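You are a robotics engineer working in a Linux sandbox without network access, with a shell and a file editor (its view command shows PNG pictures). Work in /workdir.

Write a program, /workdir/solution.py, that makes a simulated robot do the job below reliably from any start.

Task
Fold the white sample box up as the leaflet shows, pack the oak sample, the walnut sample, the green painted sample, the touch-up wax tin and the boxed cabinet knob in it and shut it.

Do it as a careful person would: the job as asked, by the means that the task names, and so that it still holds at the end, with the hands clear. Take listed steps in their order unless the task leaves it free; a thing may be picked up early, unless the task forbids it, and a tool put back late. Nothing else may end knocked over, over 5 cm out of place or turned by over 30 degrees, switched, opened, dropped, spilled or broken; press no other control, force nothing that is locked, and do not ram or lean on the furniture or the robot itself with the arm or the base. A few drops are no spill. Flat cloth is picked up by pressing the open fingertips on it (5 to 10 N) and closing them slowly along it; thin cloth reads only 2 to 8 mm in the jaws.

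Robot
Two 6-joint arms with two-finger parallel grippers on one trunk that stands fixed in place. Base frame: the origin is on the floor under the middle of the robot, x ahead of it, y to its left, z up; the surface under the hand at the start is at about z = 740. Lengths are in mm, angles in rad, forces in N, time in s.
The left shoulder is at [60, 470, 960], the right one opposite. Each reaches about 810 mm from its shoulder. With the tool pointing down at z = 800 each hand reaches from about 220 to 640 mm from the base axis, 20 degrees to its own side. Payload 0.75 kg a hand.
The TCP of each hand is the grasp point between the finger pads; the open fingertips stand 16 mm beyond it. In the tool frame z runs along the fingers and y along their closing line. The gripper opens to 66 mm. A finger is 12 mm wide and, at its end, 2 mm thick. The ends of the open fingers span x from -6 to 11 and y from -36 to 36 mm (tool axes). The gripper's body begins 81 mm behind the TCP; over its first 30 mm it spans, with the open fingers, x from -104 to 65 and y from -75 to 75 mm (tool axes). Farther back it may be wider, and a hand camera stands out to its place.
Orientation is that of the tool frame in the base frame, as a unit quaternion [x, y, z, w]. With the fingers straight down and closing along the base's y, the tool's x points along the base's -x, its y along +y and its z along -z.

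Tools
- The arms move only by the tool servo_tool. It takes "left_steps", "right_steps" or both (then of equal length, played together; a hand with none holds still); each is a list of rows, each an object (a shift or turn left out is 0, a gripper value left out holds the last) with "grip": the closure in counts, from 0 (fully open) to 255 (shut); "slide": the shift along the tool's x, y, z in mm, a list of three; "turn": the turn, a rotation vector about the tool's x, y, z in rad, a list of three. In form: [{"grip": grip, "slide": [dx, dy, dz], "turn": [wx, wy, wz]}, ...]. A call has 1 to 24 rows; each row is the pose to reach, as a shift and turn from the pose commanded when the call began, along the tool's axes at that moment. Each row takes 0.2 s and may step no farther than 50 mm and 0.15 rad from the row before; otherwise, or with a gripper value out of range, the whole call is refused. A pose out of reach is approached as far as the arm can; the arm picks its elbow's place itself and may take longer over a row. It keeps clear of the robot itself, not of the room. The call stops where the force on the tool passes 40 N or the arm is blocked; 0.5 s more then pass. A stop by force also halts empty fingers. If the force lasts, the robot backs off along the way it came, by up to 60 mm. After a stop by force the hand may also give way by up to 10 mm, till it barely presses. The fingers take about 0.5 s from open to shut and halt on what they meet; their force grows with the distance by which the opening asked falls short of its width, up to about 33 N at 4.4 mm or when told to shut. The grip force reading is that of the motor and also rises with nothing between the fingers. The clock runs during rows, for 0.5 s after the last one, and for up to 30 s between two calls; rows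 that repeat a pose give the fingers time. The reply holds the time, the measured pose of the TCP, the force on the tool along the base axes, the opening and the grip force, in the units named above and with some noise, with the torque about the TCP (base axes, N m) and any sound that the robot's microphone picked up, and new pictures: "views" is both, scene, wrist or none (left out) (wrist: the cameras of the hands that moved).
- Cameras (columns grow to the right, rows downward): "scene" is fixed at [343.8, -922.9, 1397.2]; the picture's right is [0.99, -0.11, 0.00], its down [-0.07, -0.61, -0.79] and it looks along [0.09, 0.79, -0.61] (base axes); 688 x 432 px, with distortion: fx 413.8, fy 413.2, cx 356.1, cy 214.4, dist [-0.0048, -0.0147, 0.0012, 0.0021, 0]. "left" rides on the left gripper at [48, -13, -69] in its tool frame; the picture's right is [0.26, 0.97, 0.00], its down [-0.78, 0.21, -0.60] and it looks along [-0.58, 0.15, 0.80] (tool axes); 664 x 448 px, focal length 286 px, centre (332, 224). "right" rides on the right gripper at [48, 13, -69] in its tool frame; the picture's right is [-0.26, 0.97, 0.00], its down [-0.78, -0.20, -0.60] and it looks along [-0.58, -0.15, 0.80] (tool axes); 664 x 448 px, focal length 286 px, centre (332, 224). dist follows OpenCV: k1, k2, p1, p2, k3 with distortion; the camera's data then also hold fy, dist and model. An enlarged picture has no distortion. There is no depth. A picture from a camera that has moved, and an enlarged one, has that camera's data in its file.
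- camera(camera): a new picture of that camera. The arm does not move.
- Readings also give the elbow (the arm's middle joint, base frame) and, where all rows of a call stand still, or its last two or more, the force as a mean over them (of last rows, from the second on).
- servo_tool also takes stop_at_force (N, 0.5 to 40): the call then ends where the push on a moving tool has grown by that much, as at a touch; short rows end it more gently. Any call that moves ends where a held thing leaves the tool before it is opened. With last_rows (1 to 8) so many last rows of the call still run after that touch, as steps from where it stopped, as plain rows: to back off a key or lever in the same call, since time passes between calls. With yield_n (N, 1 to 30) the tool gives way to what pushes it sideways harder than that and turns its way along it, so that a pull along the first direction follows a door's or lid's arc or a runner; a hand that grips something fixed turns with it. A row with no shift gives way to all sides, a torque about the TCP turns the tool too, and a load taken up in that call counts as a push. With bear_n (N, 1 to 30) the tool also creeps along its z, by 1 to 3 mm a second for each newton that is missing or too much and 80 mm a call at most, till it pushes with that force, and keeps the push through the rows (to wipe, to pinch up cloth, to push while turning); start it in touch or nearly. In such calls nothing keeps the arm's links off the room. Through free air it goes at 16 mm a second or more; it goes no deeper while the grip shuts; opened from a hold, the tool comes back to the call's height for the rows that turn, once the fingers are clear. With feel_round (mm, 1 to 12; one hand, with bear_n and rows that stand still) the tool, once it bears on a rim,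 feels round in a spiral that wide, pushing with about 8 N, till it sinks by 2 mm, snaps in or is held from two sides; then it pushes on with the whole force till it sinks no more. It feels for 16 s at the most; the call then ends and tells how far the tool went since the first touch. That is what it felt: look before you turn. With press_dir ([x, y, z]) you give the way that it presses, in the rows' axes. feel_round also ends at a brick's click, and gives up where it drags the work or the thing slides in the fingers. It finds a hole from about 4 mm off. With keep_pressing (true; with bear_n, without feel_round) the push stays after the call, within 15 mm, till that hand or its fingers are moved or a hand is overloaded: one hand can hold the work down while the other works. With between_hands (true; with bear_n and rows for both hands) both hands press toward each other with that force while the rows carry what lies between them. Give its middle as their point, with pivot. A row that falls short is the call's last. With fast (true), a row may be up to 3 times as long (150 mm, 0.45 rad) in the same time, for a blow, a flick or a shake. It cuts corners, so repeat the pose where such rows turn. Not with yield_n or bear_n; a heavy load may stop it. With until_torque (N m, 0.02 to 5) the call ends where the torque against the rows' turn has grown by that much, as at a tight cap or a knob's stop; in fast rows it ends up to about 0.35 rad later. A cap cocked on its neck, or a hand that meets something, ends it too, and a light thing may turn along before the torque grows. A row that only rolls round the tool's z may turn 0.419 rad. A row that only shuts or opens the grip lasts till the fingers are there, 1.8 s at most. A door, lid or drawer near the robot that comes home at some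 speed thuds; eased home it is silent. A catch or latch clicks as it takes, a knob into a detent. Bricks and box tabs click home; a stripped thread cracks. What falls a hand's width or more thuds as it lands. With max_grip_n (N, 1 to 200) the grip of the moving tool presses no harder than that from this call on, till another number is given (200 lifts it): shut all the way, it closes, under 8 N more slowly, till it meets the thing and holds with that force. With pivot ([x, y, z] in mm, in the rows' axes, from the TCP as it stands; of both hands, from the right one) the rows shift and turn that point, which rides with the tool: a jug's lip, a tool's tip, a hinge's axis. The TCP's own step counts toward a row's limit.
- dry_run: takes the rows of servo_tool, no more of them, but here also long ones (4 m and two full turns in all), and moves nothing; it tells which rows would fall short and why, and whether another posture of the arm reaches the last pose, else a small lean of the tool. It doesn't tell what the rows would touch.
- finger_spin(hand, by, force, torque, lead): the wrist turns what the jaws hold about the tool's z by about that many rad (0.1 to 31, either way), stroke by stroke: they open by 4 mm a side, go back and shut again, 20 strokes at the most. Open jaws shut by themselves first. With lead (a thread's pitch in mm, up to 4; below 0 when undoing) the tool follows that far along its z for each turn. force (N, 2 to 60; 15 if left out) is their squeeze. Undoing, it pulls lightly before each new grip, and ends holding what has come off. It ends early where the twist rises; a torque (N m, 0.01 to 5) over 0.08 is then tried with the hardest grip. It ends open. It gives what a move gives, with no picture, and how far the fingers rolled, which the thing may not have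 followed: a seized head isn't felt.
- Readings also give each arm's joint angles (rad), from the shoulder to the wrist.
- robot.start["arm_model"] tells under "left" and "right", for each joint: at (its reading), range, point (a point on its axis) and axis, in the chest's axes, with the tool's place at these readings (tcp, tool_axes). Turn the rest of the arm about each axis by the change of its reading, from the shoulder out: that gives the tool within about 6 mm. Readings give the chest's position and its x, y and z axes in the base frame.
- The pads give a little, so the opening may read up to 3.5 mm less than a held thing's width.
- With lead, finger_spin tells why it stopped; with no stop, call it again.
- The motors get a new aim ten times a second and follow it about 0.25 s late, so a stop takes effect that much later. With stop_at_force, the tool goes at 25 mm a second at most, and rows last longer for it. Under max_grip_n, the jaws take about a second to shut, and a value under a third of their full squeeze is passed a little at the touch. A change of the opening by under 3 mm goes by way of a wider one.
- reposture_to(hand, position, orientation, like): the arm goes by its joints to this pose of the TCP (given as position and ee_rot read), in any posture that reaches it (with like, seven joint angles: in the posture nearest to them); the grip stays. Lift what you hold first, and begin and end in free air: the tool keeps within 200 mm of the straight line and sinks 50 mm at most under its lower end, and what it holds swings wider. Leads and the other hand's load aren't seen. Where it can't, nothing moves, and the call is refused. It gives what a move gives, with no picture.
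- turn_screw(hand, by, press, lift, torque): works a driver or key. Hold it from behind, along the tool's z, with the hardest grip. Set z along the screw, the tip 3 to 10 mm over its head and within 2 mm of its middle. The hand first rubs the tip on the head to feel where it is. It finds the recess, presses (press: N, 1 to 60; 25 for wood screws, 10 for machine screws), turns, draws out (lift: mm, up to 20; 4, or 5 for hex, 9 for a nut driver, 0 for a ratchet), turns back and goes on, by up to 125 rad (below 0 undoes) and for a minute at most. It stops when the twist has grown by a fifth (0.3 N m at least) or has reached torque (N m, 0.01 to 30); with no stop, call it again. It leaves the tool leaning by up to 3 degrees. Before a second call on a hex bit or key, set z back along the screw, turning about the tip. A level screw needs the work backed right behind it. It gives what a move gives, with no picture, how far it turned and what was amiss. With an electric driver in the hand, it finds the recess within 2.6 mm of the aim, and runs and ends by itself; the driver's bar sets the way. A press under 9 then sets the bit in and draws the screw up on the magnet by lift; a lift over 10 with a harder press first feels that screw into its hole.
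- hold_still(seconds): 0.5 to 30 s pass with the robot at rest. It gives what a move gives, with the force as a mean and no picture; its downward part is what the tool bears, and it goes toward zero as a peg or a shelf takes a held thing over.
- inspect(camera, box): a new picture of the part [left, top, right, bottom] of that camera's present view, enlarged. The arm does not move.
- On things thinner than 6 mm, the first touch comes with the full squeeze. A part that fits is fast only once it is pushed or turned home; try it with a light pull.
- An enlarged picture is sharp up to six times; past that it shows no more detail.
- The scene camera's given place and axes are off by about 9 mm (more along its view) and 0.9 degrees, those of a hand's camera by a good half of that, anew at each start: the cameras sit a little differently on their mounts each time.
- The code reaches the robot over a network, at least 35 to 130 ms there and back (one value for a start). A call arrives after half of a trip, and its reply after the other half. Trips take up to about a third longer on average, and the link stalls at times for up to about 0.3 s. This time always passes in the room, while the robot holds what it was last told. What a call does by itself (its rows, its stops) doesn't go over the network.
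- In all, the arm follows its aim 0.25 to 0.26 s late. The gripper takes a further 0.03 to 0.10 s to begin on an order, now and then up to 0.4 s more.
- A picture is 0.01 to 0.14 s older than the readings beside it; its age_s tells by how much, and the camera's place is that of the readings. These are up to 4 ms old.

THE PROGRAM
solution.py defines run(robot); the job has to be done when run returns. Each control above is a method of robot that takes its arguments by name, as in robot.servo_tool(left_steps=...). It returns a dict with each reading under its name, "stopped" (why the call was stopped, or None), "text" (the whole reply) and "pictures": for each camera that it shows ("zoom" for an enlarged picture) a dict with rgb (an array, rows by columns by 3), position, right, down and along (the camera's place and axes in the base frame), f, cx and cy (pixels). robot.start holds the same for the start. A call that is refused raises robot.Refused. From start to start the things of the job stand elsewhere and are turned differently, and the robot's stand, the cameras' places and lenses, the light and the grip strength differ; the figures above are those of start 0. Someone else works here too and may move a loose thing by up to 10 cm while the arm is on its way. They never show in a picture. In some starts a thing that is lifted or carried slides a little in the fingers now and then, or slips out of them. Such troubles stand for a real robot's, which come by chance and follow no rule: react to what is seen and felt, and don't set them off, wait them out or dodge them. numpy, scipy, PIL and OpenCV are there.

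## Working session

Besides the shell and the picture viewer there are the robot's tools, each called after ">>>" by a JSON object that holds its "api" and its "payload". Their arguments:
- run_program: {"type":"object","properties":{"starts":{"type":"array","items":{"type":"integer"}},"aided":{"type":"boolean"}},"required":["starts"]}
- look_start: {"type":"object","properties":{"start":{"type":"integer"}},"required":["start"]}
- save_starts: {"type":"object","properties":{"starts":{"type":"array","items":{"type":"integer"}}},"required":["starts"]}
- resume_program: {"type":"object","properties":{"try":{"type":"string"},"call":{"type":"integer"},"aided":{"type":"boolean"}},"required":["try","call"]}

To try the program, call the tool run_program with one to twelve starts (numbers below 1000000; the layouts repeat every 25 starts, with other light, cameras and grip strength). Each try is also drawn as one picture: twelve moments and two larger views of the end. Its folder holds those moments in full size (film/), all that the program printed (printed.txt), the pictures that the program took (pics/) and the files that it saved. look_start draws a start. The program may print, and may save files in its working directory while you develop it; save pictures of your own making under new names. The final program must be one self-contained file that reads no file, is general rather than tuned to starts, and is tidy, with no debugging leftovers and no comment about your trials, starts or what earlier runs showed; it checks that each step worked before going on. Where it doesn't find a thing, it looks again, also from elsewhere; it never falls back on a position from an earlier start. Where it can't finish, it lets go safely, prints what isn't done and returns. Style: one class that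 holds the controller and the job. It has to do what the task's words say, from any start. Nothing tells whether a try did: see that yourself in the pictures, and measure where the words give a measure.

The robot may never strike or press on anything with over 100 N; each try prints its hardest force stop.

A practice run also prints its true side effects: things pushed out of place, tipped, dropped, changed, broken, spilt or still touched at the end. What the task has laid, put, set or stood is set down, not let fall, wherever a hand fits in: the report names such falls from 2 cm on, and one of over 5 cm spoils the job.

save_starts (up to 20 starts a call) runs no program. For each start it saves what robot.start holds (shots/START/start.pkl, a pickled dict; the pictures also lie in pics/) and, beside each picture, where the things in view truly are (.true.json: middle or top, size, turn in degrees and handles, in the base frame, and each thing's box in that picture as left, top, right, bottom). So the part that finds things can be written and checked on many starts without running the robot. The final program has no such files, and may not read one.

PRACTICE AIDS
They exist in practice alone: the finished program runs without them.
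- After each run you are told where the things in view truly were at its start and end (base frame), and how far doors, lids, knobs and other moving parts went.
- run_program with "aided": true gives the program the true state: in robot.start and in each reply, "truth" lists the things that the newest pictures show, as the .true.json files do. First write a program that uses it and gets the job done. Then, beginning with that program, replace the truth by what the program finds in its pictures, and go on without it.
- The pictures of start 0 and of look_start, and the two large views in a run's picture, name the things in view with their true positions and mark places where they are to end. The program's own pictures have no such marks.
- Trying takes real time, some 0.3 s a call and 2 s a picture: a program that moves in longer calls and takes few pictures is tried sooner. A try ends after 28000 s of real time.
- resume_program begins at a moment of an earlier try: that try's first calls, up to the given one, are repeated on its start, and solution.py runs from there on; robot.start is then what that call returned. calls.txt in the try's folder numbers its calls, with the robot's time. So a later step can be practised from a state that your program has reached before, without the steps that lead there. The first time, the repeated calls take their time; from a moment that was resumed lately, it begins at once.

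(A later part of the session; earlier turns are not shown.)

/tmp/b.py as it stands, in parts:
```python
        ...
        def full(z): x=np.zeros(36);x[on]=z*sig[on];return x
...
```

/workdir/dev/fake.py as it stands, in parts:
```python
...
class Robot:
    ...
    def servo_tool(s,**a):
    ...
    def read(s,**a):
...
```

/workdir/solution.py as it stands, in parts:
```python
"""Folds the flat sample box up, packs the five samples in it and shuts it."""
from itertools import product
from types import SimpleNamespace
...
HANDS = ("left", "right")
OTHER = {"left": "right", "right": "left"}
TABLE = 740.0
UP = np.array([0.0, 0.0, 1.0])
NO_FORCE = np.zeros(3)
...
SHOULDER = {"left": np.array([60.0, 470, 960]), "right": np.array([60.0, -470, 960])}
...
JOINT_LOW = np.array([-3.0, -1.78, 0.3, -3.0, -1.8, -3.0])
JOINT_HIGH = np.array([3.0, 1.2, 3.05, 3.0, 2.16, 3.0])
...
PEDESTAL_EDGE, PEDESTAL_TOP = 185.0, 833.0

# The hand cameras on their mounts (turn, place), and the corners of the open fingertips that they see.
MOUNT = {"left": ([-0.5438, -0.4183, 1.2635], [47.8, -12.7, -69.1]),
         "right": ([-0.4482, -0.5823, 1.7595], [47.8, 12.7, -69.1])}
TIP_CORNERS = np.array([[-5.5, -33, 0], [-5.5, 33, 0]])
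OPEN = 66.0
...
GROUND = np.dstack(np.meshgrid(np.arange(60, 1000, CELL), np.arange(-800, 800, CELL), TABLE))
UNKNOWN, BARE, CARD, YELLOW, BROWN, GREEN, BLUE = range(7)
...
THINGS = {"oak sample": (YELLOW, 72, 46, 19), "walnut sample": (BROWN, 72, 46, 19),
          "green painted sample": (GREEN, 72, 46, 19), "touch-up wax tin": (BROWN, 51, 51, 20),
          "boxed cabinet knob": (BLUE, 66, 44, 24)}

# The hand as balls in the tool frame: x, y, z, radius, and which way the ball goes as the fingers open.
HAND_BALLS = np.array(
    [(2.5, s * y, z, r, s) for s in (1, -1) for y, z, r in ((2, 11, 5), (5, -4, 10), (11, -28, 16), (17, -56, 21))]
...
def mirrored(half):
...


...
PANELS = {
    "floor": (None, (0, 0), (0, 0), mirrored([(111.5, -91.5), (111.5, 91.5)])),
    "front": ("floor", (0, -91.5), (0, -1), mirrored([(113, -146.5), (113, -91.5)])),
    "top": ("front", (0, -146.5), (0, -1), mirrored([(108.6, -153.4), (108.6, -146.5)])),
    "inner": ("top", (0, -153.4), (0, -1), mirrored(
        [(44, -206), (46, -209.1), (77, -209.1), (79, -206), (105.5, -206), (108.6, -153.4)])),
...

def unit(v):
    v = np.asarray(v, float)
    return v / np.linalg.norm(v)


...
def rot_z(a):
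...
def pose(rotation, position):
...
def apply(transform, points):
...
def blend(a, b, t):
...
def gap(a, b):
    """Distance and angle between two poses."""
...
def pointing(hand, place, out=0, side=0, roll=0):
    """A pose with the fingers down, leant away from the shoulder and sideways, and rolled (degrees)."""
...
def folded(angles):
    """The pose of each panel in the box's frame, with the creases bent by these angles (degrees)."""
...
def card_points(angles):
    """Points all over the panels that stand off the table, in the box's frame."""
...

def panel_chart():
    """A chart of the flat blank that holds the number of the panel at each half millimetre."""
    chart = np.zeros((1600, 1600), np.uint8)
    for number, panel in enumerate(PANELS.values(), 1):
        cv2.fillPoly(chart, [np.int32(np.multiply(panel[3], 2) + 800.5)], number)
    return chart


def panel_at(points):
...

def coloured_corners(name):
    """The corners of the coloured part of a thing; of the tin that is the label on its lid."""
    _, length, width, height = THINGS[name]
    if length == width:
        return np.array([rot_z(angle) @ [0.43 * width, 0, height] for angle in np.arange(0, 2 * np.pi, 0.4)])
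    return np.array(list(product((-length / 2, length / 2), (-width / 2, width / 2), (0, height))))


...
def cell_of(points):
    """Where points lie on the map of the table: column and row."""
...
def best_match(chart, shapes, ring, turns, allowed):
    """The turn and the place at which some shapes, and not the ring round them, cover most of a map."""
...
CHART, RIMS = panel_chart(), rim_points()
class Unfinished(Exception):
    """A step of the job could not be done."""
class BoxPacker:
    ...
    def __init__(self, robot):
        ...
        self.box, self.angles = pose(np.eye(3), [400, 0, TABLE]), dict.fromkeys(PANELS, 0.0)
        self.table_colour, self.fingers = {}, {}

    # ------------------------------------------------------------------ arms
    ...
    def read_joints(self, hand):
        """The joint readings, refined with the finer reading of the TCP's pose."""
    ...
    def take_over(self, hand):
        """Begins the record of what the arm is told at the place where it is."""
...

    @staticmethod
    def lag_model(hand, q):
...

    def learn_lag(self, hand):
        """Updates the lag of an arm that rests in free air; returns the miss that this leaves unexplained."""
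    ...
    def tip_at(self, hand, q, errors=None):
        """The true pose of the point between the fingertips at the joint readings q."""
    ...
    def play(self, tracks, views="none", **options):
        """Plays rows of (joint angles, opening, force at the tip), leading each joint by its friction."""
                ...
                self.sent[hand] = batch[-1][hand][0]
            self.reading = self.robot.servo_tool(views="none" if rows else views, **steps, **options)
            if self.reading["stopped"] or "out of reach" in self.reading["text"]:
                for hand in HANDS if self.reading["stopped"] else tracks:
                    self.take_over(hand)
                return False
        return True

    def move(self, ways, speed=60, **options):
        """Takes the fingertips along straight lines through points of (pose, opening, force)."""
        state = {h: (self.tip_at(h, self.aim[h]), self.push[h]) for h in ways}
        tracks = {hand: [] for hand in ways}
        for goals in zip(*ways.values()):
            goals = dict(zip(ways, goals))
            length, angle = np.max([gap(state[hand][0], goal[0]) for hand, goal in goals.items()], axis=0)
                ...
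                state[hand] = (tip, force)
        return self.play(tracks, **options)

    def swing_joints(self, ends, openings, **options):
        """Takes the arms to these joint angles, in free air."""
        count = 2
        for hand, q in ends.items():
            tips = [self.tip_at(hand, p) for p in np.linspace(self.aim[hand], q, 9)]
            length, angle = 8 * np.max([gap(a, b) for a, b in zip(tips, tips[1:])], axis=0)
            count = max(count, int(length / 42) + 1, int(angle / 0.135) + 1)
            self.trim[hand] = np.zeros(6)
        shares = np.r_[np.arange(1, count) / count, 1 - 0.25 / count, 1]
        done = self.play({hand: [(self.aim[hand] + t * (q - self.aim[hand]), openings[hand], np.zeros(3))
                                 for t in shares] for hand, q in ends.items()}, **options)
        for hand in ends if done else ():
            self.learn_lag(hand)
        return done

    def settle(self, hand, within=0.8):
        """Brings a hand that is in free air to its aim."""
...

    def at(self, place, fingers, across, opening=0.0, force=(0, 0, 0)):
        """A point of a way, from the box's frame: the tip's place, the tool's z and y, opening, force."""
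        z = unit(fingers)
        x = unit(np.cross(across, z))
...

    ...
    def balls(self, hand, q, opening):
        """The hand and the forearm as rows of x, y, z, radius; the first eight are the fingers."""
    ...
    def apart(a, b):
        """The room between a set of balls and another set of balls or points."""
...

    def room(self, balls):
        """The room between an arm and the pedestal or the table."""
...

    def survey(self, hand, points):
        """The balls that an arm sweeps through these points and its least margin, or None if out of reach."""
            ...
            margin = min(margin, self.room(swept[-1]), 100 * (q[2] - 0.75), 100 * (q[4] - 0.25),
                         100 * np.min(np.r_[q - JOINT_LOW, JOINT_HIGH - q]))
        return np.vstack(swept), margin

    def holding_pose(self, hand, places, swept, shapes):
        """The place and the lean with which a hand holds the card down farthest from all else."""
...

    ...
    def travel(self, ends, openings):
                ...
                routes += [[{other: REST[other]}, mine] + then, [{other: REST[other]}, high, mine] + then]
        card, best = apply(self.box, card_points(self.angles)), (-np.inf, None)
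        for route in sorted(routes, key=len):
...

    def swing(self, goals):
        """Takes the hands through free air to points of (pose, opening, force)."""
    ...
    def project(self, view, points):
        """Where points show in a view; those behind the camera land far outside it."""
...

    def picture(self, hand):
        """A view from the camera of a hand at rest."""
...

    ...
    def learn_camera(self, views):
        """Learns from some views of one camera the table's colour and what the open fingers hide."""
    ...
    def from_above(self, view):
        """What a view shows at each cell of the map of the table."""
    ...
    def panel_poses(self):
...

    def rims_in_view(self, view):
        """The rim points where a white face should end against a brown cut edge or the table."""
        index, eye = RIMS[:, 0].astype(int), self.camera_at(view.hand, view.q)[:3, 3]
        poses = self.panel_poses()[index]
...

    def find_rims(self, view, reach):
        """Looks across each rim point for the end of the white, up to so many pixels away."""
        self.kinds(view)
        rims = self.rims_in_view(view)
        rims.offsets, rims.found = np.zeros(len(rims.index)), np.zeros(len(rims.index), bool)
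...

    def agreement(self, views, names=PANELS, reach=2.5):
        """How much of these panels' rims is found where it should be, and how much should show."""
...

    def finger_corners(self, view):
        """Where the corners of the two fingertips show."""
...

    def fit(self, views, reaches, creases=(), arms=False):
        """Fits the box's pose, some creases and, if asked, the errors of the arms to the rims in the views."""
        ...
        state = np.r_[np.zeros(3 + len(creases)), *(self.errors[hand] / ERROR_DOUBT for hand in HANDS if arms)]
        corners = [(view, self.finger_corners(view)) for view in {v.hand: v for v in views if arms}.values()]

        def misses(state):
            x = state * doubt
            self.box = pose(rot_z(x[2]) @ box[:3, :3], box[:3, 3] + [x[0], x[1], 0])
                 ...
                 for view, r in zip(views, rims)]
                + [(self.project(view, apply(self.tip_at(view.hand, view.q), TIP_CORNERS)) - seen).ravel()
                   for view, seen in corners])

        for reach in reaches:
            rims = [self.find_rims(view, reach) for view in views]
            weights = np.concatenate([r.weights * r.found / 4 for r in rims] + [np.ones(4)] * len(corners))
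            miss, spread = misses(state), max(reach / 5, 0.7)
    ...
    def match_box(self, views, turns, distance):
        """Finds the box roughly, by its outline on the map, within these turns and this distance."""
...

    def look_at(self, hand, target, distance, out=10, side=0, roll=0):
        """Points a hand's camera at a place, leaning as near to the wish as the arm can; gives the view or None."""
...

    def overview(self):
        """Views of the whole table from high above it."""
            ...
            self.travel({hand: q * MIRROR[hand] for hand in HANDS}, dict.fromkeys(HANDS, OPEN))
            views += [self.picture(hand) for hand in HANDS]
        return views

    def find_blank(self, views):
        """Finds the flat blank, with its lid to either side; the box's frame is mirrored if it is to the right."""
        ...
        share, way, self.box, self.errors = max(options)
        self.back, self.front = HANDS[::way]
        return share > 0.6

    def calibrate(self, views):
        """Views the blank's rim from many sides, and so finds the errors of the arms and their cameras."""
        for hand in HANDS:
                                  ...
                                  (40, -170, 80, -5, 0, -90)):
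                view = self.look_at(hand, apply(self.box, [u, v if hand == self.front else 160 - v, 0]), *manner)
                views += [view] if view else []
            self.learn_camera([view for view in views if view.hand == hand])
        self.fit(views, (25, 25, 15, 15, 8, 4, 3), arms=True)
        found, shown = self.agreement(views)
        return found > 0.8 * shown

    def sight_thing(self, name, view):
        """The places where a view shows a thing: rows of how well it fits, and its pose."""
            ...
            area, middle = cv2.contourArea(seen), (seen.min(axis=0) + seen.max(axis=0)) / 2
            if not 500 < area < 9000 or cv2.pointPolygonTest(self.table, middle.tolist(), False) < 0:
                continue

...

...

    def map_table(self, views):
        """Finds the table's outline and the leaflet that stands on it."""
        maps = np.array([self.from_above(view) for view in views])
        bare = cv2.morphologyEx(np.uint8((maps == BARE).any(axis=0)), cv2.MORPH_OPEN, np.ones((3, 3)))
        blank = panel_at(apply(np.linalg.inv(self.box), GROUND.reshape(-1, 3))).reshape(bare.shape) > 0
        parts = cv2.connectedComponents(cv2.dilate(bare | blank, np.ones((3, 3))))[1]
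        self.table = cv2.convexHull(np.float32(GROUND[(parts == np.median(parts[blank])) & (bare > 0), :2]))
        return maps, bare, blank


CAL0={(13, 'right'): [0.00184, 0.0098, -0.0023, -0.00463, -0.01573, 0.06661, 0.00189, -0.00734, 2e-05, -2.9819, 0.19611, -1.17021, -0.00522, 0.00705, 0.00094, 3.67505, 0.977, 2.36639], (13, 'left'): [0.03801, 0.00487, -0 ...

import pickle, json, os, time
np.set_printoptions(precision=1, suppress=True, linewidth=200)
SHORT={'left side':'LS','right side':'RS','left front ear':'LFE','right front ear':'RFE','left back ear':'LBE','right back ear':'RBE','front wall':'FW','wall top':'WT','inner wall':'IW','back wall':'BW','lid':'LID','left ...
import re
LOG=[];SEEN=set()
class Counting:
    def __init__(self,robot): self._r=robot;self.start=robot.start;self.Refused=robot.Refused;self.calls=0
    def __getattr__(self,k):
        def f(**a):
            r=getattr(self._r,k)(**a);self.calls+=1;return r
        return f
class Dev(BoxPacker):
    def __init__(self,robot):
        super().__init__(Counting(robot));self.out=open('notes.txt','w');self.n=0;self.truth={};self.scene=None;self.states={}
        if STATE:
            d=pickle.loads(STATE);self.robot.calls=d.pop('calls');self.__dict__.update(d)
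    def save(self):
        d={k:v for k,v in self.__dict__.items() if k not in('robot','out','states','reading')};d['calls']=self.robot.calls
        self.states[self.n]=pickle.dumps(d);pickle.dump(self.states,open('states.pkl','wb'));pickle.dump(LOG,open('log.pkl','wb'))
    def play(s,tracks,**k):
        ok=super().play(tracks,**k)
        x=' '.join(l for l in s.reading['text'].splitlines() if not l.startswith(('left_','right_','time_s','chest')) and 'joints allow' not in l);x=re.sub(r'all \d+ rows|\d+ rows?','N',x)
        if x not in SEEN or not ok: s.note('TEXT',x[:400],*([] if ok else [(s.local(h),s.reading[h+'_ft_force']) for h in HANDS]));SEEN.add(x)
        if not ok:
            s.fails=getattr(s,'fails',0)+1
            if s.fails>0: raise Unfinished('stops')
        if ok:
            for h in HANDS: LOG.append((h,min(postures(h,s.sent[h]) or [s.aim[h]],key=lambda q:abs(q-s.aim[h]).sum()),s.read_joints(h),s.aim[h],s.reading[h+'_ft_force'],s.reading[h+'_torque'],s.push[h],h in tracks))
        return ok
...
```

```bash
cd /workdir; python3 - <<'E'
import re
def sub(f,a,b,n=1):
    s=open(f).read();assert a in s,(f,a);open(f,'w').write(s.replace(a,b) if n==0 else s.replace(a,b,n))
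def cut(f,a,b,new=''):
    s=open(f).read();i=s.index(a);j=s.index(b,i) if b else len(s);open(f,'w').write(s[:i]+new+s[j:])
open('dev/ed.py','w').write('''import glob
def fn(f): return glob.glob('/workdir/dev/p%s*.py'%f)[0]
def sub(f,a,b,n=1):
    s=open(fn(f)).read();assert a in s,(f,a);open(fn(f),'w').write(s.replace(a,b) if n==0 else s.replace(a,b,n))
def cut(f,a,b,new=''):
    s=open(fn(f)).read();i=s.index(a);j=s.index(b,i+1) if b else len(s);open(fn(f),'w').write(s[:i]+new+s[j:])
''')
exec(open('dev/ed.py').read())
cut(3,'    def finger_corners','    def fit(')
cut(3,'        corners = [(view','\n        def misses')
cut(3,'''
                + [(self.project(view, apply(self.tip_at''','\n\n        for reach in',')')
sub(3,' + [np.ones(4)] * len(corners)','')
cut(0,'TIP_CORNERS','OPEN =');sub(0,', and the corners of the open fingertips that they see','')
cut(3,'    def picture(','    @staticmethod','''    def pictures(self, *hands):
        """Views from the cameras of hands that are at rest in free air."""
        self.play({hand: [(self.aim[hand], OPEN, NO_FORCE)] for hand in hands}, views="wrist")
        shots = self.reading["pictures"]
        return [SimpleNamespace(hand=hand, q=self.read_joints(hand), rgb=shots[hand]["rgb"], f=shots[hand]["f"],
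                                centre=np.array([shots[hand]["cx"], shots[hand]["cy"]]) - 0.5, kinds=None,
                                other=(OTHER[hand], self.read_joints(OTHER[hand]), self.opening[OTHER[hand]]))
                for hand in hands]

''')
sub(0,'''def unit(v):''','''# For each flap that is pried up: whether the hand at the front does it, where along the crease,
# with which leans of the fingers (degrees), and how wide the flap is.
FLAPS = {"inner": (True, (-15, 0), [(5, 0)], 52.6), "flap": (False, (20, 0), [(0, 0), (10, 0), (20, 0)], 48.3)}
for side in (1, -1):
    FLAPS["side", side] = (True, (0, -72), [(0, 10), (0, 18), (0, 27)], 55.0)
    FLAPS["wing", side] = (False, (0, 25), [(0, -10), (0, -18), (0, -27)], 47.5)
SIDES, WINGS = [("side", -1), ("side", 1)], [("wing", -1), ("wing", 1)]
EARS = [("ear", -1, 1), ("ear", 1, 1), ("ear", 1, -1), ("ear", -1, -1)]
FRONT_WALL = ["front", "top", "inner"]


def cos_sin(degrees):
    return np.cos(np.radians(degrees)), np.sin(np.radians(degrees))


def leaning(to_u, to_v):
    """The way of fingers that point down and lean by these angles (degrees)."""
    return np.array([np.tan(np.radians(to_u)), np.tan(np.radians(to_v)), -1])


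def unit(v):''')
sub(0,'''

# For each flap''','''
# For each flap''')
sub(0,'''
# The hand as balls''','''
# The leaflet stands like a tent: its width, its height and the lean of its face (degrees).
LEAFLET_WIDTH, LEAFLET_HEIGHT, LEAFLET_LEAN = 420.0, 280.0, 19.0

# The hand as balls''')
sub(1,'self.table_colour, self.fingers = {}, {}\n','''self.back, self.front = HANDS
        self.table_colour, self.fingers, self.things = {}, {}, {}
        self.table = self.leaflet = None
        self.clicks = 0
''')
cut(1,'            self.reading = self.robot.servo_tool','    def move(','''            try:
                self.reading = self.robot.servo_tool(views="none" if rows else views, **steps, **options)
                self.clicks += self.reading["text"].partition("heard")[2].count("click")
                trouble = self.reading["stopped"] or "out of reach" in self.reading["text"] and "out of reach"
                halted = HANDS if self.reading["stopped"] else tracks
            except self.robot.Refused as refusal:
                trouble, halted = refusal, tracks
            if trouble:
                for hand in halted:
                    self.take_over(hand)
                raise Unfinished(f"a move ended early: {trouble}")

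''')
sub(1,'        return self.play(tracks, **options)\n','''        self.play(tracks, **options)

    def go(self, hand, points, speed=60, **options):
        self.move({hand: points}, speed, **options)

    def wait(self, seconds):
        self.reading = self.robot.hold_still(seconds=seconds)

    def lift(self, hand, height=85):
        """Lets a hand ease off and rise to this height over the table, if it is lower."""
        tip = self.tip_at(hand, self.aim[hand])
        if tip[2, 3] < TABLE + height - 10:
            risen = pose(tip[:3, :3], [*tip[:2, 3], TABLE + height])
            self.go(hand, [(tip, self.opening[hand], NO_FORCE), (risen, self.opening[hand], NO_FORCE)], 100)
''')
cut(1,'        done = self.play(','    def settle','''        self.play({hand: [(self.aim[hand] + t * (q - self.aim[hand]), openings[hand], NO_FORCE) for t in shares]
                   for hand, q in ends.items()})
        for hand in ends:
            self.learn_lag(hand)

''')
sub(1,'def swing_joints(self, ends, openings, **options)','def swing_joints(self, ends, openings)')
cut(1,'        z = unit(fingers)',None,'''        z, x = unit(self.box[:3, :3] @ fingers), unit(self.box[:3, :3] @ np.cross(across, fingers))
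        return pose(np.array([x, np.cross(z, x), z]).T, apply(self.box, place)), opening, self.box[:3, :3] @ force

''')
cut(2,'    def room(','    def survey','''    def leaflet_room(self, points):
        """How far points are from the leaflet."""
        if self.leaflet is None:
            return np.full(len(points), np.inf)
        (x, y, z), (cos, sin) = apply(np.linalg.inv(self.leaflet), points).T, cos_sin(LEAFLET_LEAN)
        return np.max([z * sin - x * cos, np.abs(y) - LEAFLET_WIDTH / 2, z - LEAFLET_HEIGHT], axis=0)

    def on_table(self, point):
        """How far a point is inside the table's edge."""
        return np.inf if self.table is None else cv2.pointPolygonTest(self.table, point[:2].tolist(), True)

    def room(self, balls):
        """The room between an arm and the pedestal, the table or the leaflet."""
        beyond = balls[:, [0, 2]] - [PEDESTAL_EDGE, PEDESTAL_TOP]
        pedestal = np.linalg.norm(np.maximum(beyond, 0), axis=1) + np.minimum(beyond.max(axis=1), 0)
        return min(np.min(np.minimum(pedestal, self.leaflet_room(balls[:, :3]) - 8) - balls[:, 3]),
                   np.min(balls[8:, 2] - balls[8:, 3]) - TABLE)

    def obstacles(self, but=None):
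        """Points on the standing card and on the things."""
        return np.vstack([apply(self.box, card_points(self.angles))]
                         + [apply(place, thing_points(name)) for name, place in self.things.items() if name != but])

''')
sub(2,'''100 * np.min(np.r_[q - JOINT_LOW, JOINT_HIGH - q]))
''','''100 * np.min(np.r_[q - JOINT_LOW, JOINT_HIGH - q]),
                         *(self.on_table(ball) - 3 for ball in swept[-1][:8:4] if ball[2] < TABLE + 12))
''')
sub(2,'    def holding_pose','''    def margin(self, hand, points):
        found = self.survey(hand, points)
        return found[1] if found else -100

    def holding_pose''')
sub(2,'card, best = apply(self.box, card_points(self.angles)),','card, best = self.obstacles(),')
sub(0,'def coloured_corners','''def thing_points(name):
    """Points all over the top of a thing, in its own frame."""
    _, length, width, height = THINGS[name]
    if length == width:
        return coloured_corners(name) * [1.16, 1.16, 1]
    return np.array(list(product(np.linspace(-length, length, 8) / 2, np.linspace(-width, width, 5) / 2, [height])))


def coloured_corners''')
cut(4,'    def look_at','    def overview','''    def viewpoint(self, hand, target, distance, out=10, side=0, roll=0):
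        """A point from which a hand's camera sees a place, leaning as near to the wish as the arm can, or None."""
        obstacles = self.obstacles()
        for change, farther in sorted(product(range(-40, 50, 10), (0, 40, 90, 160)), key=lambda c: abs(c[0]) + c[1] / 2):
            back = pose(np.eye(3), np.multiply([0.25, 0, -1], distance + farther))
            point = pointing(hand, target, out + change, side, roll) @ back, OPEN, NO_FORCE
            found = self.survey(hand, [point])
            if found and found[1] > 8 and point[0][2, 3] > TABLE + 55 and self.apart(found[0], obstacles) > 25:
                return point
        return None

    def look(self, points):
        """Views from those of these viewpoints that there are."""
        points = {hand: point for hand, point in points.items() if point}
        if not points:
            return []
        self.swing(points)
        return self.pictures(*points)

''')
sub(4,'[self.picture(hand) for hand in HANDS]','self.pictures(*HANDS)')
cut(4,'                view = self.look_at','            self.learn_camera','''                target = apply(self.box, [u, v if hand == self.front else 160 - v, 0])
                views += self.look({hand: self.viewpoint(hand, target, *manner)})
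''')
sub(4,'found > 0.8 * shown','found > 0.7 * shown')
sub(4,'cv2.pointPolygonTest(self.table, middle.tolist(), False) < 0','self.on_table(middle) < 0')
cut(4,'    def map_table',None,'''    def map_table(self, views):
        """Finds the table's outline and the leaflet that stands on it."""
        maps = np.array([self.from_above(view) for view in views])
        blank = panel_at(apply(np.linalg.inv(self.box), GROUND.reshape(-1, 3))).reshape(maps.shape[1:]) > 0
        bare = (maps == BARE).any(axis=0)
        free = cv2.morphologyEx(np.uint8(bare) | cv2.dilate(np.uint8(blank), np.ones((3, 3))), cv2.MORPH_OPEN, np.ones((9, 9)))
        parts = cv2.connectedComponents(free)[1]
        beside = cv2.dilate(np.uint8(blank), np.ones((9, 9))) == 0
        self.table = cv2.convexHull(np.float32(GROUND[(parts == np.median(parts[blank])) & beside, :2]))
        top = cv2.fillConvexPoly(np.zeros_like(free), np.int32(cell_of(self.table)), 1)
        chart = np.float32((maps == CARD).any(axis=0) & ~bare & ~blank) * top - (bare | blank)
        strip = np.array(mirrored([(50, -LEAFLET_WIDTH / 2), (50, LEAFLET_WIDTH / 2)]))
        angle, place = best_match(chart, [strip], 24, np.radians(np.arange(-30, 31, 1.5)),
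                                  cv2.erode(top, np.ones((1, 51))) > 0)
        if chart[tuple(np.int32(cell_of(place))[::-1])] > 0:
            self.leaflet = pose(rot_z(angle), place) @ pose(np.eye(3), [-50, 0, 0])

    def note_things(self, views):
        """Notes the things that these views show well, and gives their names."""
        noted = []
        for name in THINGS:
            sightings = [sighting for view in views for sighting in self.sight_thing(name, view)]
            quality, place = max(sightings, key=lambda sighting: sighting[0], default=(0, None))
            if quality > 0.76:
                self.things[name] = place
                noted.append(name)
        return noted

    def get_bearings(self):
        """Finds the blank, the errors of the arms, the table and the things."""
        views = self.overview()
        for hand in HANDS:
            self.learn_camera([view for view in views if view.hand == hand])
        if not self.find_blank(views):
            return False
        self.map_table(views)
        if not self.calibrate(list(views)):
            return False
        self.map_table(views)
        self.note_things(views)
        return True

    def track_box(self, views, creases=()):
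        """Updates the box's pose from views, and searches out the angles of these creases."""
        moved = [name for name in PANELS if name in creases or PANELS[name][0] in creases]
        steady = [name for name in PANELS if name not in moved]
        before = self.box
        for search in (False, True):
            if search:
                self.box = before
                self.match_box(views[:1], np.radians(np.arange(-36, 37, 3)), 130)
            self.fit(views, (25, 25, 12, 6, 3), panels=steady)
            found, shown = self.agreement(views, steady)
            if found > 0.6 * shown + 3:
                break
        else:
            self.box = before
            raise Unfinished("the box is not in sight")
        for name in creases:
            expected, scores = self.angles[name], {}
            for angle in sorted({*range(-44, 140, 4), expected}):
                if angle >= 0 or name in EARS:
                    self.angles[name] = angle
                    found, shown = self.agreement(views, [name], 4)
                    scores[angle] = 1.6 * found - 0.6 * shown - abs(angle - expected) / 25
            self.angles[name] = max(scores, key=scores.get)
        self.fit(views, (5, 3, 3), [name for name, angle in self.angles.items() if angle or name in creases])

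    def watch_box(self, creases=()):
        """Looks at the box with both hands, from some way off."""
        for hand in HANDS:
            self.lift(hand)
        lid_work = any(name in creases for name in WINGS + ["flap"])
        targets = {self.front: (0, -20, 20), self.back: (0, 240 if lid_work else 90, 20)}
        views = self.look({hand: self.viewpoint(hand, apply(self.box, target), 200, 20) for hand, target in targets.items()})
        self.track_box(views, creases)
        self.note_things(views)
        return views

''')
sub(3,'def fit(self, views, reaches, creases=(), arms=False)','def fit(self, views, reaches, creases=(), panels=PANELS, arms=False)')
sub(3,'rims = [self.find_rims(view, reach) for','rims = [self.find_rims(view, reach, panels) for')
sub(3,'def find_rims(self, view, reach)','def find_rims(self, view, reach, panels=PANELS)')
sub(3,'self.rims_in_view(view)','self.rims_in_view(view, panels)')
sub(3,'def rims_in_view(self, view)','def rims_in_view(self, view, panels)')
s=open(fn(3)).read();i=s.index('        index, eye = RIMS');j=s.index('    def find_rims')
s=s[:i]+'        rim = RIMS[np.isin(RIMS[:, 0], [list(PANELS).index(name) for name in panels])]\n'+s[i:j].replace('RIMS','rim')+s[j:];open(fn(3),'w').write(s)
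cut(3,'    def agreement','    def fit(','''    def agreement(self, views, panels=PANELS, reach=2.5):
        """How much of these panels' rims is found where it should be, and how much should show."""
        rims = [self.find_rims(view, reach, panels) for view in views]
        return (sum(r.weights @ (r.found & (np.abs(r.offsets) < reach - 0.4)) for r in rims),
                sum(r.weights.sum() for r in rims))

''')
E
cat > dev/p5_fold.py <<'E'
    # ------------------------------------------------------------------ ways round the card

    def fork(self, hand, crease, way, lean):
        """Makes points for jaws that stand across a crease. A point gives the outer fingertip's place (with a
        span below 0 the inner one's), the jaws' tilt, their span and the force, and another opening if need be."""
        way, slant = np.array([*way, 0.0]), leaning(*lean) + UP
        sign = way[1] or way[0] * (-1 if hand == self.front else 1)

        def point(out, z, tilt=0, span=60, inward=0, down=0, opening=None):
            cos, sin = cos_sin(tilt)
            across = way * cos + UP * sin
            place = np.array([*crease, z + 5 * np.linalg.norm(slant)]) + way * out - across * span / 2
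            return self.at(place, way * sin - UP * cos + slant, sign * across,
                           abs(span) if opening is None else opening, -way * inward - UP * down)
        return point

    def wall_fork(self, u=0):
        return self.fork(self.front, (u, -91.5), (0, -1), (5, 0))

    def flap_fork(self, name):
        """The hand, the fork and a sketch of the way for a flap, with the least lean that reaches well."""
        at_front, shift, leans, width = FLAPS[name]
        hand, options = self.front if at_front else self.back, []
        for lean in leans:
            fork = self.fork(hand, np.add(PANELS[name][1], shift), PANELS[name][2], lean)
            sketch = [fork(width + 4, 85, -5), fork(width + 6, 0, -5), fork(-3, 3, 27, -width, opening=OPEN),
                      fork(0, 45, -5), fork(-40 if name != "flap" else -15, 25, -5), fork(20, 80)]
            options.append((min(self.margin(hand, sketch), 12), hand, fork, sketch))
            if options[-1][0] == 12:
                break
        return max(options, key=lambda option: option[0])[1:]

    def ear_finger(self, name):
        """The hand, makers of points beside and on an ear, and a sketch of the way that sweeps it round."""
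        _, side, end = name
        hand, options = self.back if end > 0 else self.front, []
        for lean in (15, 20, 26, 30):
            def beside(u, v, z, force=NO_FORCE, lean=lean):
                return self.at((side * (u - 30), end * v, z), leaning(0, -end * lean), (end, 0, 0), 60, force * [side, end, 1])

            def on(angle, z=8, force=0, beside=beside):
                cos, sin = cos_sin(angle)
                off = 1.5 + 5 * abs(sin)
                return beside(112 - 50 * sin + off * cos, 88.2 + 50 * cos + off * sin, z, -force * np.array([cos, sin, 0]))

            sketch = [beside(150, 105, 85), beside(150, 105, 8), on(-10), on(45), on(100), on(150), beside(140, 70, 42)]
            options.append((min(self.margin(hand, sketch), 12), hand, beside, on, sketch))
            if options[-1][0] == 12:
                break
        return max(options, key=lambda option: option[0])[1:]

    def on_lid(self, back, lid, radius, lean, force=0, forward=0, off=0):
        """A point for the back hand's shut fingers on the outside of the lid."""
        panel = folded({"back": back, "lid": lid})["lid"]
        return self.at(apply(panel, (0, 146.6 + radius, -2 - off)), leaning(8, -lean), (1, 0, 0), 0,
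                       panel[:3, 2] * force - [0, forward, 0])

    def on_flap(self, rise, opening, depth=28):
        """A point for the back hand's jaws round the lid's flap, with the lid risen by so many degrees."""
        panel = folded({"back": max(0, rise - 9), "lid": min(rise, 12), "flap": self.angles["flap"] + 3 - rise / 5})["flap"]
        return self.at(apply(panel, (0, 319.7 + depth, 1.5)), -panel[:3, 1], -panel[:3, 2], opening)

    def sketch(self, step):
        """Some points for each hand that outline a step."""
        wall = self.wall_fork()
        if step == "lid":
            return {self.front: [wall(12, 85, 0, 30), wall(2, 30, 0, 10), wall(20, 35, -50, 0), wall(-15, 70, -62, 0)],
                    self.back: [self.on_flap(0, 36, 95), self.on_flap(0, 36), self.on_flap(30, 0), self.on_flap(60, 0),
                                self.on_flap(25, 36), self.on_lid(25, 0, 260, 30), self.on_lid(5, 0, 205, 50),
                                self.on_lid(22, 0, 135, 78), self.on_lid(90, 68, 155, 50)]}
        hand, *_, points = self.ear_finger(step) if step in EARS else self.flap_fork(step)
        if step == "inner":
            points = points[:3] + [wall(-10, 70), wall(2, 20, 0, 10), wall(2, 36, -60, 48), wall(66, 9, -52, 52),
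                                   wall(105, 36, -55, 48)]
        holds = [apply(self.box, (*place, 5)) for place in holding_places(step)]
        nearest = min(holds, key=lambda place: np.linalg.norm(place - SHOULDER[OTHER[hand]]))
        lean = np.interp(np.linalg.norm((nearest - SHOULDER[OTHER[hand]])[:2]), [450, 620], [10, 34])
        return {hand: points, OTHER[hand]: [(pointing(OTHER[hand], nearest, lean), 0, NO_FORCE)]}

    # ------------------------------------------------------------------ placing the box

    @contextmanager
    def supposing(self, box):
        """Lets plans be made as if the box lay elsewhere."""
        true_box, self.box = self.box, box
        try:
            yield
        finally:
            self.box = true_box

    def box_at(self, x, y, yaw=0):
        """A pose of the box; y and the turn are mirrored with its frame."""
        mirror = np.diag([1.0, np.sign(np.linalg.det(self.box)), 1])
        return pose(mirror @ rot_z(np.radians(yaw)), mirror @ [x, y, TABLE])

    def card_rim(self):
        """The rims of all panels as they stand, in the box's frame."""
        poses = np.linalg.inv(self.box) @ self.panel_poses()[RIMS[::2, 0].astype(int)]
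        return np.einsum("nij,nj->ni", poses[:, :3, :2], RIMS[::2, 1:3]) + poses[:, :3, 3]

    def ease(self, step):
        """The least margin that the arms have in a step."""
        return min(self.margin(hand, points) for hand, points in self.sketch(step).items())

    def best_place(self, steps, home):
        """The pose near home that suits the first of these steps, and the next ones as far as may be."""
        rim, worth = self.card_rim(), {}

        def value(offset):
            if offset not in worth:
                with self.supposing(self.box_at(*np.add((*home, 0), offset))):
                    room = min(self.leaflet_room(apply(self.box, rim)).min() - 25, self.on_table(self.box[:3, 3]) - 115, 0)
                    eases = np.minimum([self.ease(step) for step in steps], 12)
                    worth[offset] = (eases[0] + room + 0.12 * np.maximum(eases[1:], -20).sum()
                                     - np.linalg.norm(np.multiply(offset, [0.02, 0.015, 0.15])))
            return worth[offset]

        best = max(product((-30, 0, 30), (-60, 0, 60), [0]), key=value)
        while True:
            around = [tuple(np.add(best, sign * step)) for step in np.diag([6, 15, 3]) for sign in (1, -1)]
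            last, best = best, max([best] + around, key=value)
            if best == last:
                return self.box_at(*np.add((*home, 0), best))

    def arrange(self, steps, home):
        """Sees to it that the box lies where the arms can do the first of these steps, with nothing in the way."""
        for attempt in range(5):
            length, angle = gap(self.box, self.box_at(*home))
            if self.ease(steps[0]) > 5 and length < 80 and angle < 0.17 and self.leaflet_room(
                    apply(self.box, self.card_rim())).min() > 15:
                break
            goal = self.best_place(steps, home)
            length, angle = gap(self.box, goal)
            if length < 5 + 2 * attempt and angle < 0.025:
                break
            self.drag_box(goal)
        swept = [self.survey(hand, points) for hand, points in self.sketch(steps[0]).items()]
        if not all(swept):
            raise Unfinished("the box is out of reach")
        self.make_way(np.vstack([balls for balls, _ in swept]), 12)

    def drag_box(self, goal):
        """Slides the box over the table, with one hand on its floor and one on its lid."""
        start, rim = self.box, self.card_rim()
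        path = [blend(start, goal, t) for t in np.linspace(0, 1, 8)]
        self.make_way(np.vstack([apply(box, rim[rim[:, 2] < 30] * [1, 1, 0] + 20 * UP) for box in path[3:]]), 12)
        card, grips = card_points(self.angles), {}
        for hand, rows in ((self.front, (-35, 0, 30)), (self.back, (260, 220, 180))):
            options = []
            for u, v, lean in product((0, -45, 45), rows, (0, 15, 30)):
                worst = 15
                for box in path[0], path[-1]:
                    found = self.survey(hand, [(pointing(hand, apply(box, (u, v, z)), lean), 10, NO_FORCE) for z in (4, 85)])
                    worst = min(worst, found[1], self.apart(found[0], apply(box, card))) if found else -100
                options.append((worst - lean / 10 - abs(u) / 40 - abs(v - rows[0]) / 30, u, v, lean))
            grips[hand] = max(options)[1:]

        def points(hand, *stations):
            u, v, lean = grips[hand]
            pull = unit(apply(goal, (u, v, 0)) - apply(start, (u, v, 0)))
            return [(pointing(hand, apply(box, (u, v, z + lean / 12)), lean), 10, along * pull - down * UP)
                    for box, z, down, along in stations]

        self.swing({hand: points(hand, (start, 85, 0, 0))[0] for hand in HANDS})
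        self.confirm_box(*HANDS)
        self.move({hand: points(hand, (start, 70, 0, 0), (start, 70, 0, 0), (start, 15, 0, 0), (start, 3, 0, 0),
                                (start, 3, 5, 0)) for hand in HANDS})
        self.move({hand: points(hand, *((box, 3, 5, 3) for box in path + [goal]), (goal, 3, 0, 0), (goal, 20, 0, 0))
                   for hand in HANDS}, 40)
        self.box = goal
        self.watch_box()

    def confirm_box(self, *hands):
        """Takes a last look before the hands go down, and ends the step if the box is not where it was."""
        before = self.box
        self.track_box(self.pictures(*hands))
        length, angle = gap(before, self.box)
        if length > 10 or angle > 0.06:
            raise Unfinished("the box has moved")

    # ------------------------------------------------------------------ folding

    def take_hold(self, step, hand):
        """Brings a hand over its work, and the other one down on the card to hold it."""
        way, holder = self.sketch(step)[hand], OTHER[hand]
        shapes = [{step: angle} for angle in (90, 120, 150)] if step in SIDES + WINGS else [{}]
        _, place, fingers, across = self.holding_pose(holder, holding_places(step), self.survey(hand, way)[0], shapes)

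        def holding(z, force=0):
            return self.at((*place, z), fingers, across, 3, -force * UP)

        self.swing({holder: holding(85), hand: way[0]})
        self.confirm_box(hand)
        self.go(holder, [holding(15), holding(5), holding(5, 16)])

    def pry(self, name, hand, fork):
        """Lifts the edge of a flat flap off the table: the jaws clamp it across its width and tilt."""
        width = FLAPS[name][3]
        inset = 5 if name == "inner" else 7
        span = width + inset

        def clamp(opening, down=0, inward=0, out=0, rise=0, tilt=-3.2, span=span):
            return fork(out - inset, 3 + rise, tilt, -span, inward, down, opening)

        for _ in range(4):
            self.go(hand, [clamp(span, out=5, rise=8)], 90, max_grip_n=11)
            self.settle(hand)
            self.go(hand, [clamp(span, out=5), *[clamp(span, 3, 0, 5)] * 2, clamp(span, 3, 2.5, 1), *[clamp(span, 3, 4.5, -1)] * 2,
                           clamp(span, 10, 3), clamp(span, 17, 2), *[clamp(span - 20, 17, 2)] * 4], 40)
            self.go(hand, [clamp(span - 20, 17, 2, 2, 0, tilt, span - 2 - tilt / 12)
                           for tilt in (-2.4, -1.6, -0.5, 1, 3, *np.linspace(6, 28, 7))], 40)
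            caught = self.reading[hand + "_opening"] > width - 7
            self.go(hand, [clamp(span - 20, rise=rise, tilt=28, span=span - 3) for rise in (0, 1)]
                    + [clamp(OPEN, rise=3, tilt=28, span=OPEN)] * 4 + [clamp(OPEN, 0, 0, 3, rise, 0, OPEN) for rise in (12, 65)], 80)
            self.angles[name] = 8.0 * caught
            self.track_box(self.pictures(hand))
            if caught:
                return
        raise Unfinished("the flap does not come off the table")

    def fold_flap(self, name, least, aim):
        """Folds a side, a wing or the lid's flap so far over that it springs back to about the angle aimed at."""
        hand, fork, _ = self.flap_fork(name)
        width, angle = FLAPS[name][3], self.angles[name]
        top = min(168, 1.75 * aim - 8 + (8 if angle > 45 else 0))
        self.take_hold(name, hand)
        if angle < 5:
            self.pry(name, hand, fork)

        def under(angle, overlap, force):
            cos, sin = cos_sin(angle)
            return fork(width * cos + 1.5 * sin - 0.15 * overlap, max(0, width * sin - overlap), -4, inward=force)

        def against(angle, force=0):
            cos, sin = cos_sin(angle)
            return fork((width - 10) * cos + 1.5 * sin, 1.5 + (width - 10) * sin - 1.5 * cos, 0, 60, force * sin, -force * cos)

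        low = 0.122 * width
        if angle < 45:
            way = [fork(width + 8, 10, -4), fork(width + 5, 0, -4), fork(width + 4, 0, -4, down=3), fork(width, 0, -4, 60, 2, 3),
                   under(7, low, 3), under(15, low + 1, 3), under(23, low + 2, 3), under(33, low + 3, 3),
                   under(45, 10, 2), under(60, 10, 2)]
        else:
            way = [fork(width * cos_sin(angle)[0] + 15, z) for z in (75, width - 20)]
        self.go(hand, way + [against(a, np.interp(a, [75, 120, 150], [3, 5, 10])) for a in np.linspace(75, top, 6)])
        self.wait(5)
        self.go(hand, [against(a) for a in np.linspace(top - 15, min(70, top / 2), 4)] + [fork(32, 45, -4), fork(32, 80, -4)], 80)
        self.angles[name] = aim
        self.watch_box([name] + [ear for ear in EARS if PANELS[ear][0] == name])
        return self.angles[name] >= least

    def fold_ear(self, name):
        """Sweeps an ear round into the box, and eases its side wall upright again."""
        hand, beside, on, _ = self.ear_finger(name)
        angle = self.angles[name]
        self.take_hold(name, hand)
        if angle < 30:
            way, top = [beside(150, 105, 8), beside(150, 130, 8)] + [on(a) for a in np.linspace(-10, 100, 7)], 150
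        else:
            way, top = [on(angle - 25, 75), on(angle - 25), on(100)], 158
        self.go(hand, way + [on(a, force=1) for a in np.linspace(115, top, 3)])
        self.wait(3)
        self.go(hand, [on(a) for a in np.linspace(top, 65, 6)] + [on(65, 75)], 80)
        if hand == self.front:
            self.go(hand, [beside(u, 70, z) for u, z in ((140, 75), (140, 42), (111.5, 42), (111.5, 42), (132, 42), (132, 80))], 80)
        self.angles[name] = 90
        self.watch_box([PANELS[name][0], name])
        return self.angles[name] > 78

    def roll_front(self):
        """Curls the front wall up, and rolls its top and the inner wall over the ears till both tabs click home."""
        hand, fork, _ = self.flap_fork("inner")
        self.take_hold("inner", hand)
        if sum(self.angles[name] for name in FRONT_WALL) < 5:
            self.pry("inner", hand, fork)
        wall = self.wall_fork(-15)
        self.go(hand, [wall(123, 10, -4)], 90)
        self.go(hand, [wall(120, 0, -4), wall(118, 0, -4, down=3), wall(114, 0, -4, 60, 2, 3)]
                + [wall(out, z, -4, 60, 2) for out, z in ((114, 0), (113, 8), (111, 16), (105, 30), (93, 48))], 40)
        self.go(hand, [wall(72, 68, -4, 60, 1), wall(45, 80, -2, 60, 1), wall(15, 85, 0, 60, 2), wall(-3, 80, 0, 60, 2, 2),
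                       wall(-8, 70, 0, 60, 1, 3)], 50)
        self.go(hand, [wall(0, 58, down=4), wall(8, 45, down=5)], 40)
        self.wait(2)
        self.go(hand, [wall(12, 70), wall(20, 92), wall(70, 90), wall(110, 70, -30, 48), wall(105, 36, -55, 48)], 80)
        self.lock_front()
        self.angles.update(front=90, top=85, inner=95)
        self.watch_box(["front"])
        return self.clicks >= 2 and self.angles["front"] > 80

    def lock_front(self):
        """One finger stands the front wall up from outside while the other draws the inner wall down and against it."""
        hand, wall = self.front, self.wall_fork()

        def round_wall(angle, down=0, opening=None):
            cos, sin = cos_sin(angle)
            low = np.interp(angle, [-35, 0, 30, 60], [38, 28, 22, 17])
            across, up = 7 + 43 * cos + 1.5 * sin, np.interp(angle, [0, 90], [60, 57]) - 43 * sin + 1.5 * cos - low
            return wall(2, low, -np.degrees(np.arctan2(up, across)), np.hypot(across, up), 4, down, opening)

        def squeezing(tilt, span, down=0):
            return wall(2, 18, tilt, span, 2, down, 0)

        self.clicks = 0
        self.go(hand, [wall(66, 9, -52, 52), wall(42, 10, -52, 52, 1), wall(28, 24, -56, 52, 3), wall(2, 30, -60, 52, 5),
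                       round_wall(-18)], 50, max_grip_n=200)
        self.go(hand, [round_wall(0, 5, 60)], 50)
        self.go(hand, [round_wall(10, 6, 60), round_wall(20, 8, 0), round_wall(30, 9, 0)], 30, max_grip_n=7)
        self.go(hand, [round_wall(angle, 10, 0) for angle in (40, 50, 60)], 20)
        self.go(hand, [wall(2, 18, 0, 30, 3, 4, 0), squeezing(4, 24)], 20, max_grip_n=12)
        self.go(hand, [squeezing(4, 16), squeezing(4, 10), squeezing(4, 10)], 20, max_grip_n=200)
        for tilt, down in [(-4, 0), (10, 8)] * 3:
            if self.clicks < 2:
                self.go(hand, [squeezing(tilt, 10, down)] * 3, 30)
        self.go(hand, [wall(2, 18, 0, 10, opening=0), *[wall(12, 18, 0, 30)] * 3, wall(12, 85, 0, 30)])

E
python3 - <<'E'
exec(open('/workdir/dev/ed.py').read())
sub(0,'from itertools','from contextlib import contextmanager\nfrom itertools')
sub(0,'def panel_chart','''def holding_places(step):
    """Where on the blank the other hand may hold it down during a step."""
    if step in EARS:
        return list(product((-40, 0, 40), (-50 * step[2], -75 * step[2])))
    if step in WINGS:
        return list(product((0, -30 * step[1], -60 * step[1]), (175, 190, 210)))
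    return list(product((-50, -20, 0), (190, 210)) if step == "flap" else product((-30, 0, 30), (50, 75)))


def panel_chart''')
E
awk '/^STATE=/{f=1;next} f' runs/050_start13/solution.py
```

```text
def run(robot):
    s=Dev(robot);h='right';F=mkF(s,0);C=((0,-100,40),110)
    s.move({h:[F(-2,18,0,30,3,-4,0),F(-2,18,-4,24,2,0,0)]},speed=30,max_grip_n=12);s.snap('a',*C)
    s.move({h:[F(-2,18,-4,16,2,0,0),F(-2,18,-4,10,2,0,0),F(-2,18,-4,10,2,0,0)]},speed=30,max_grip_n=200);s.snap('b',*C)
    s.move({h:[F(-2,18,4,10,2,0,0)]*3},speed=30);s.snap('c',*C)
    s.move({h:[F(-2,18,-10,10,2,-8,0)]*3},speed=30);s.snap('d',*C)
    s.move({h:[F(-1,18,-3,10,0,0,0)]+[F(-1,18,-3,10,0,0,40)]*3},speed=60);s.snap('open',*C)
```

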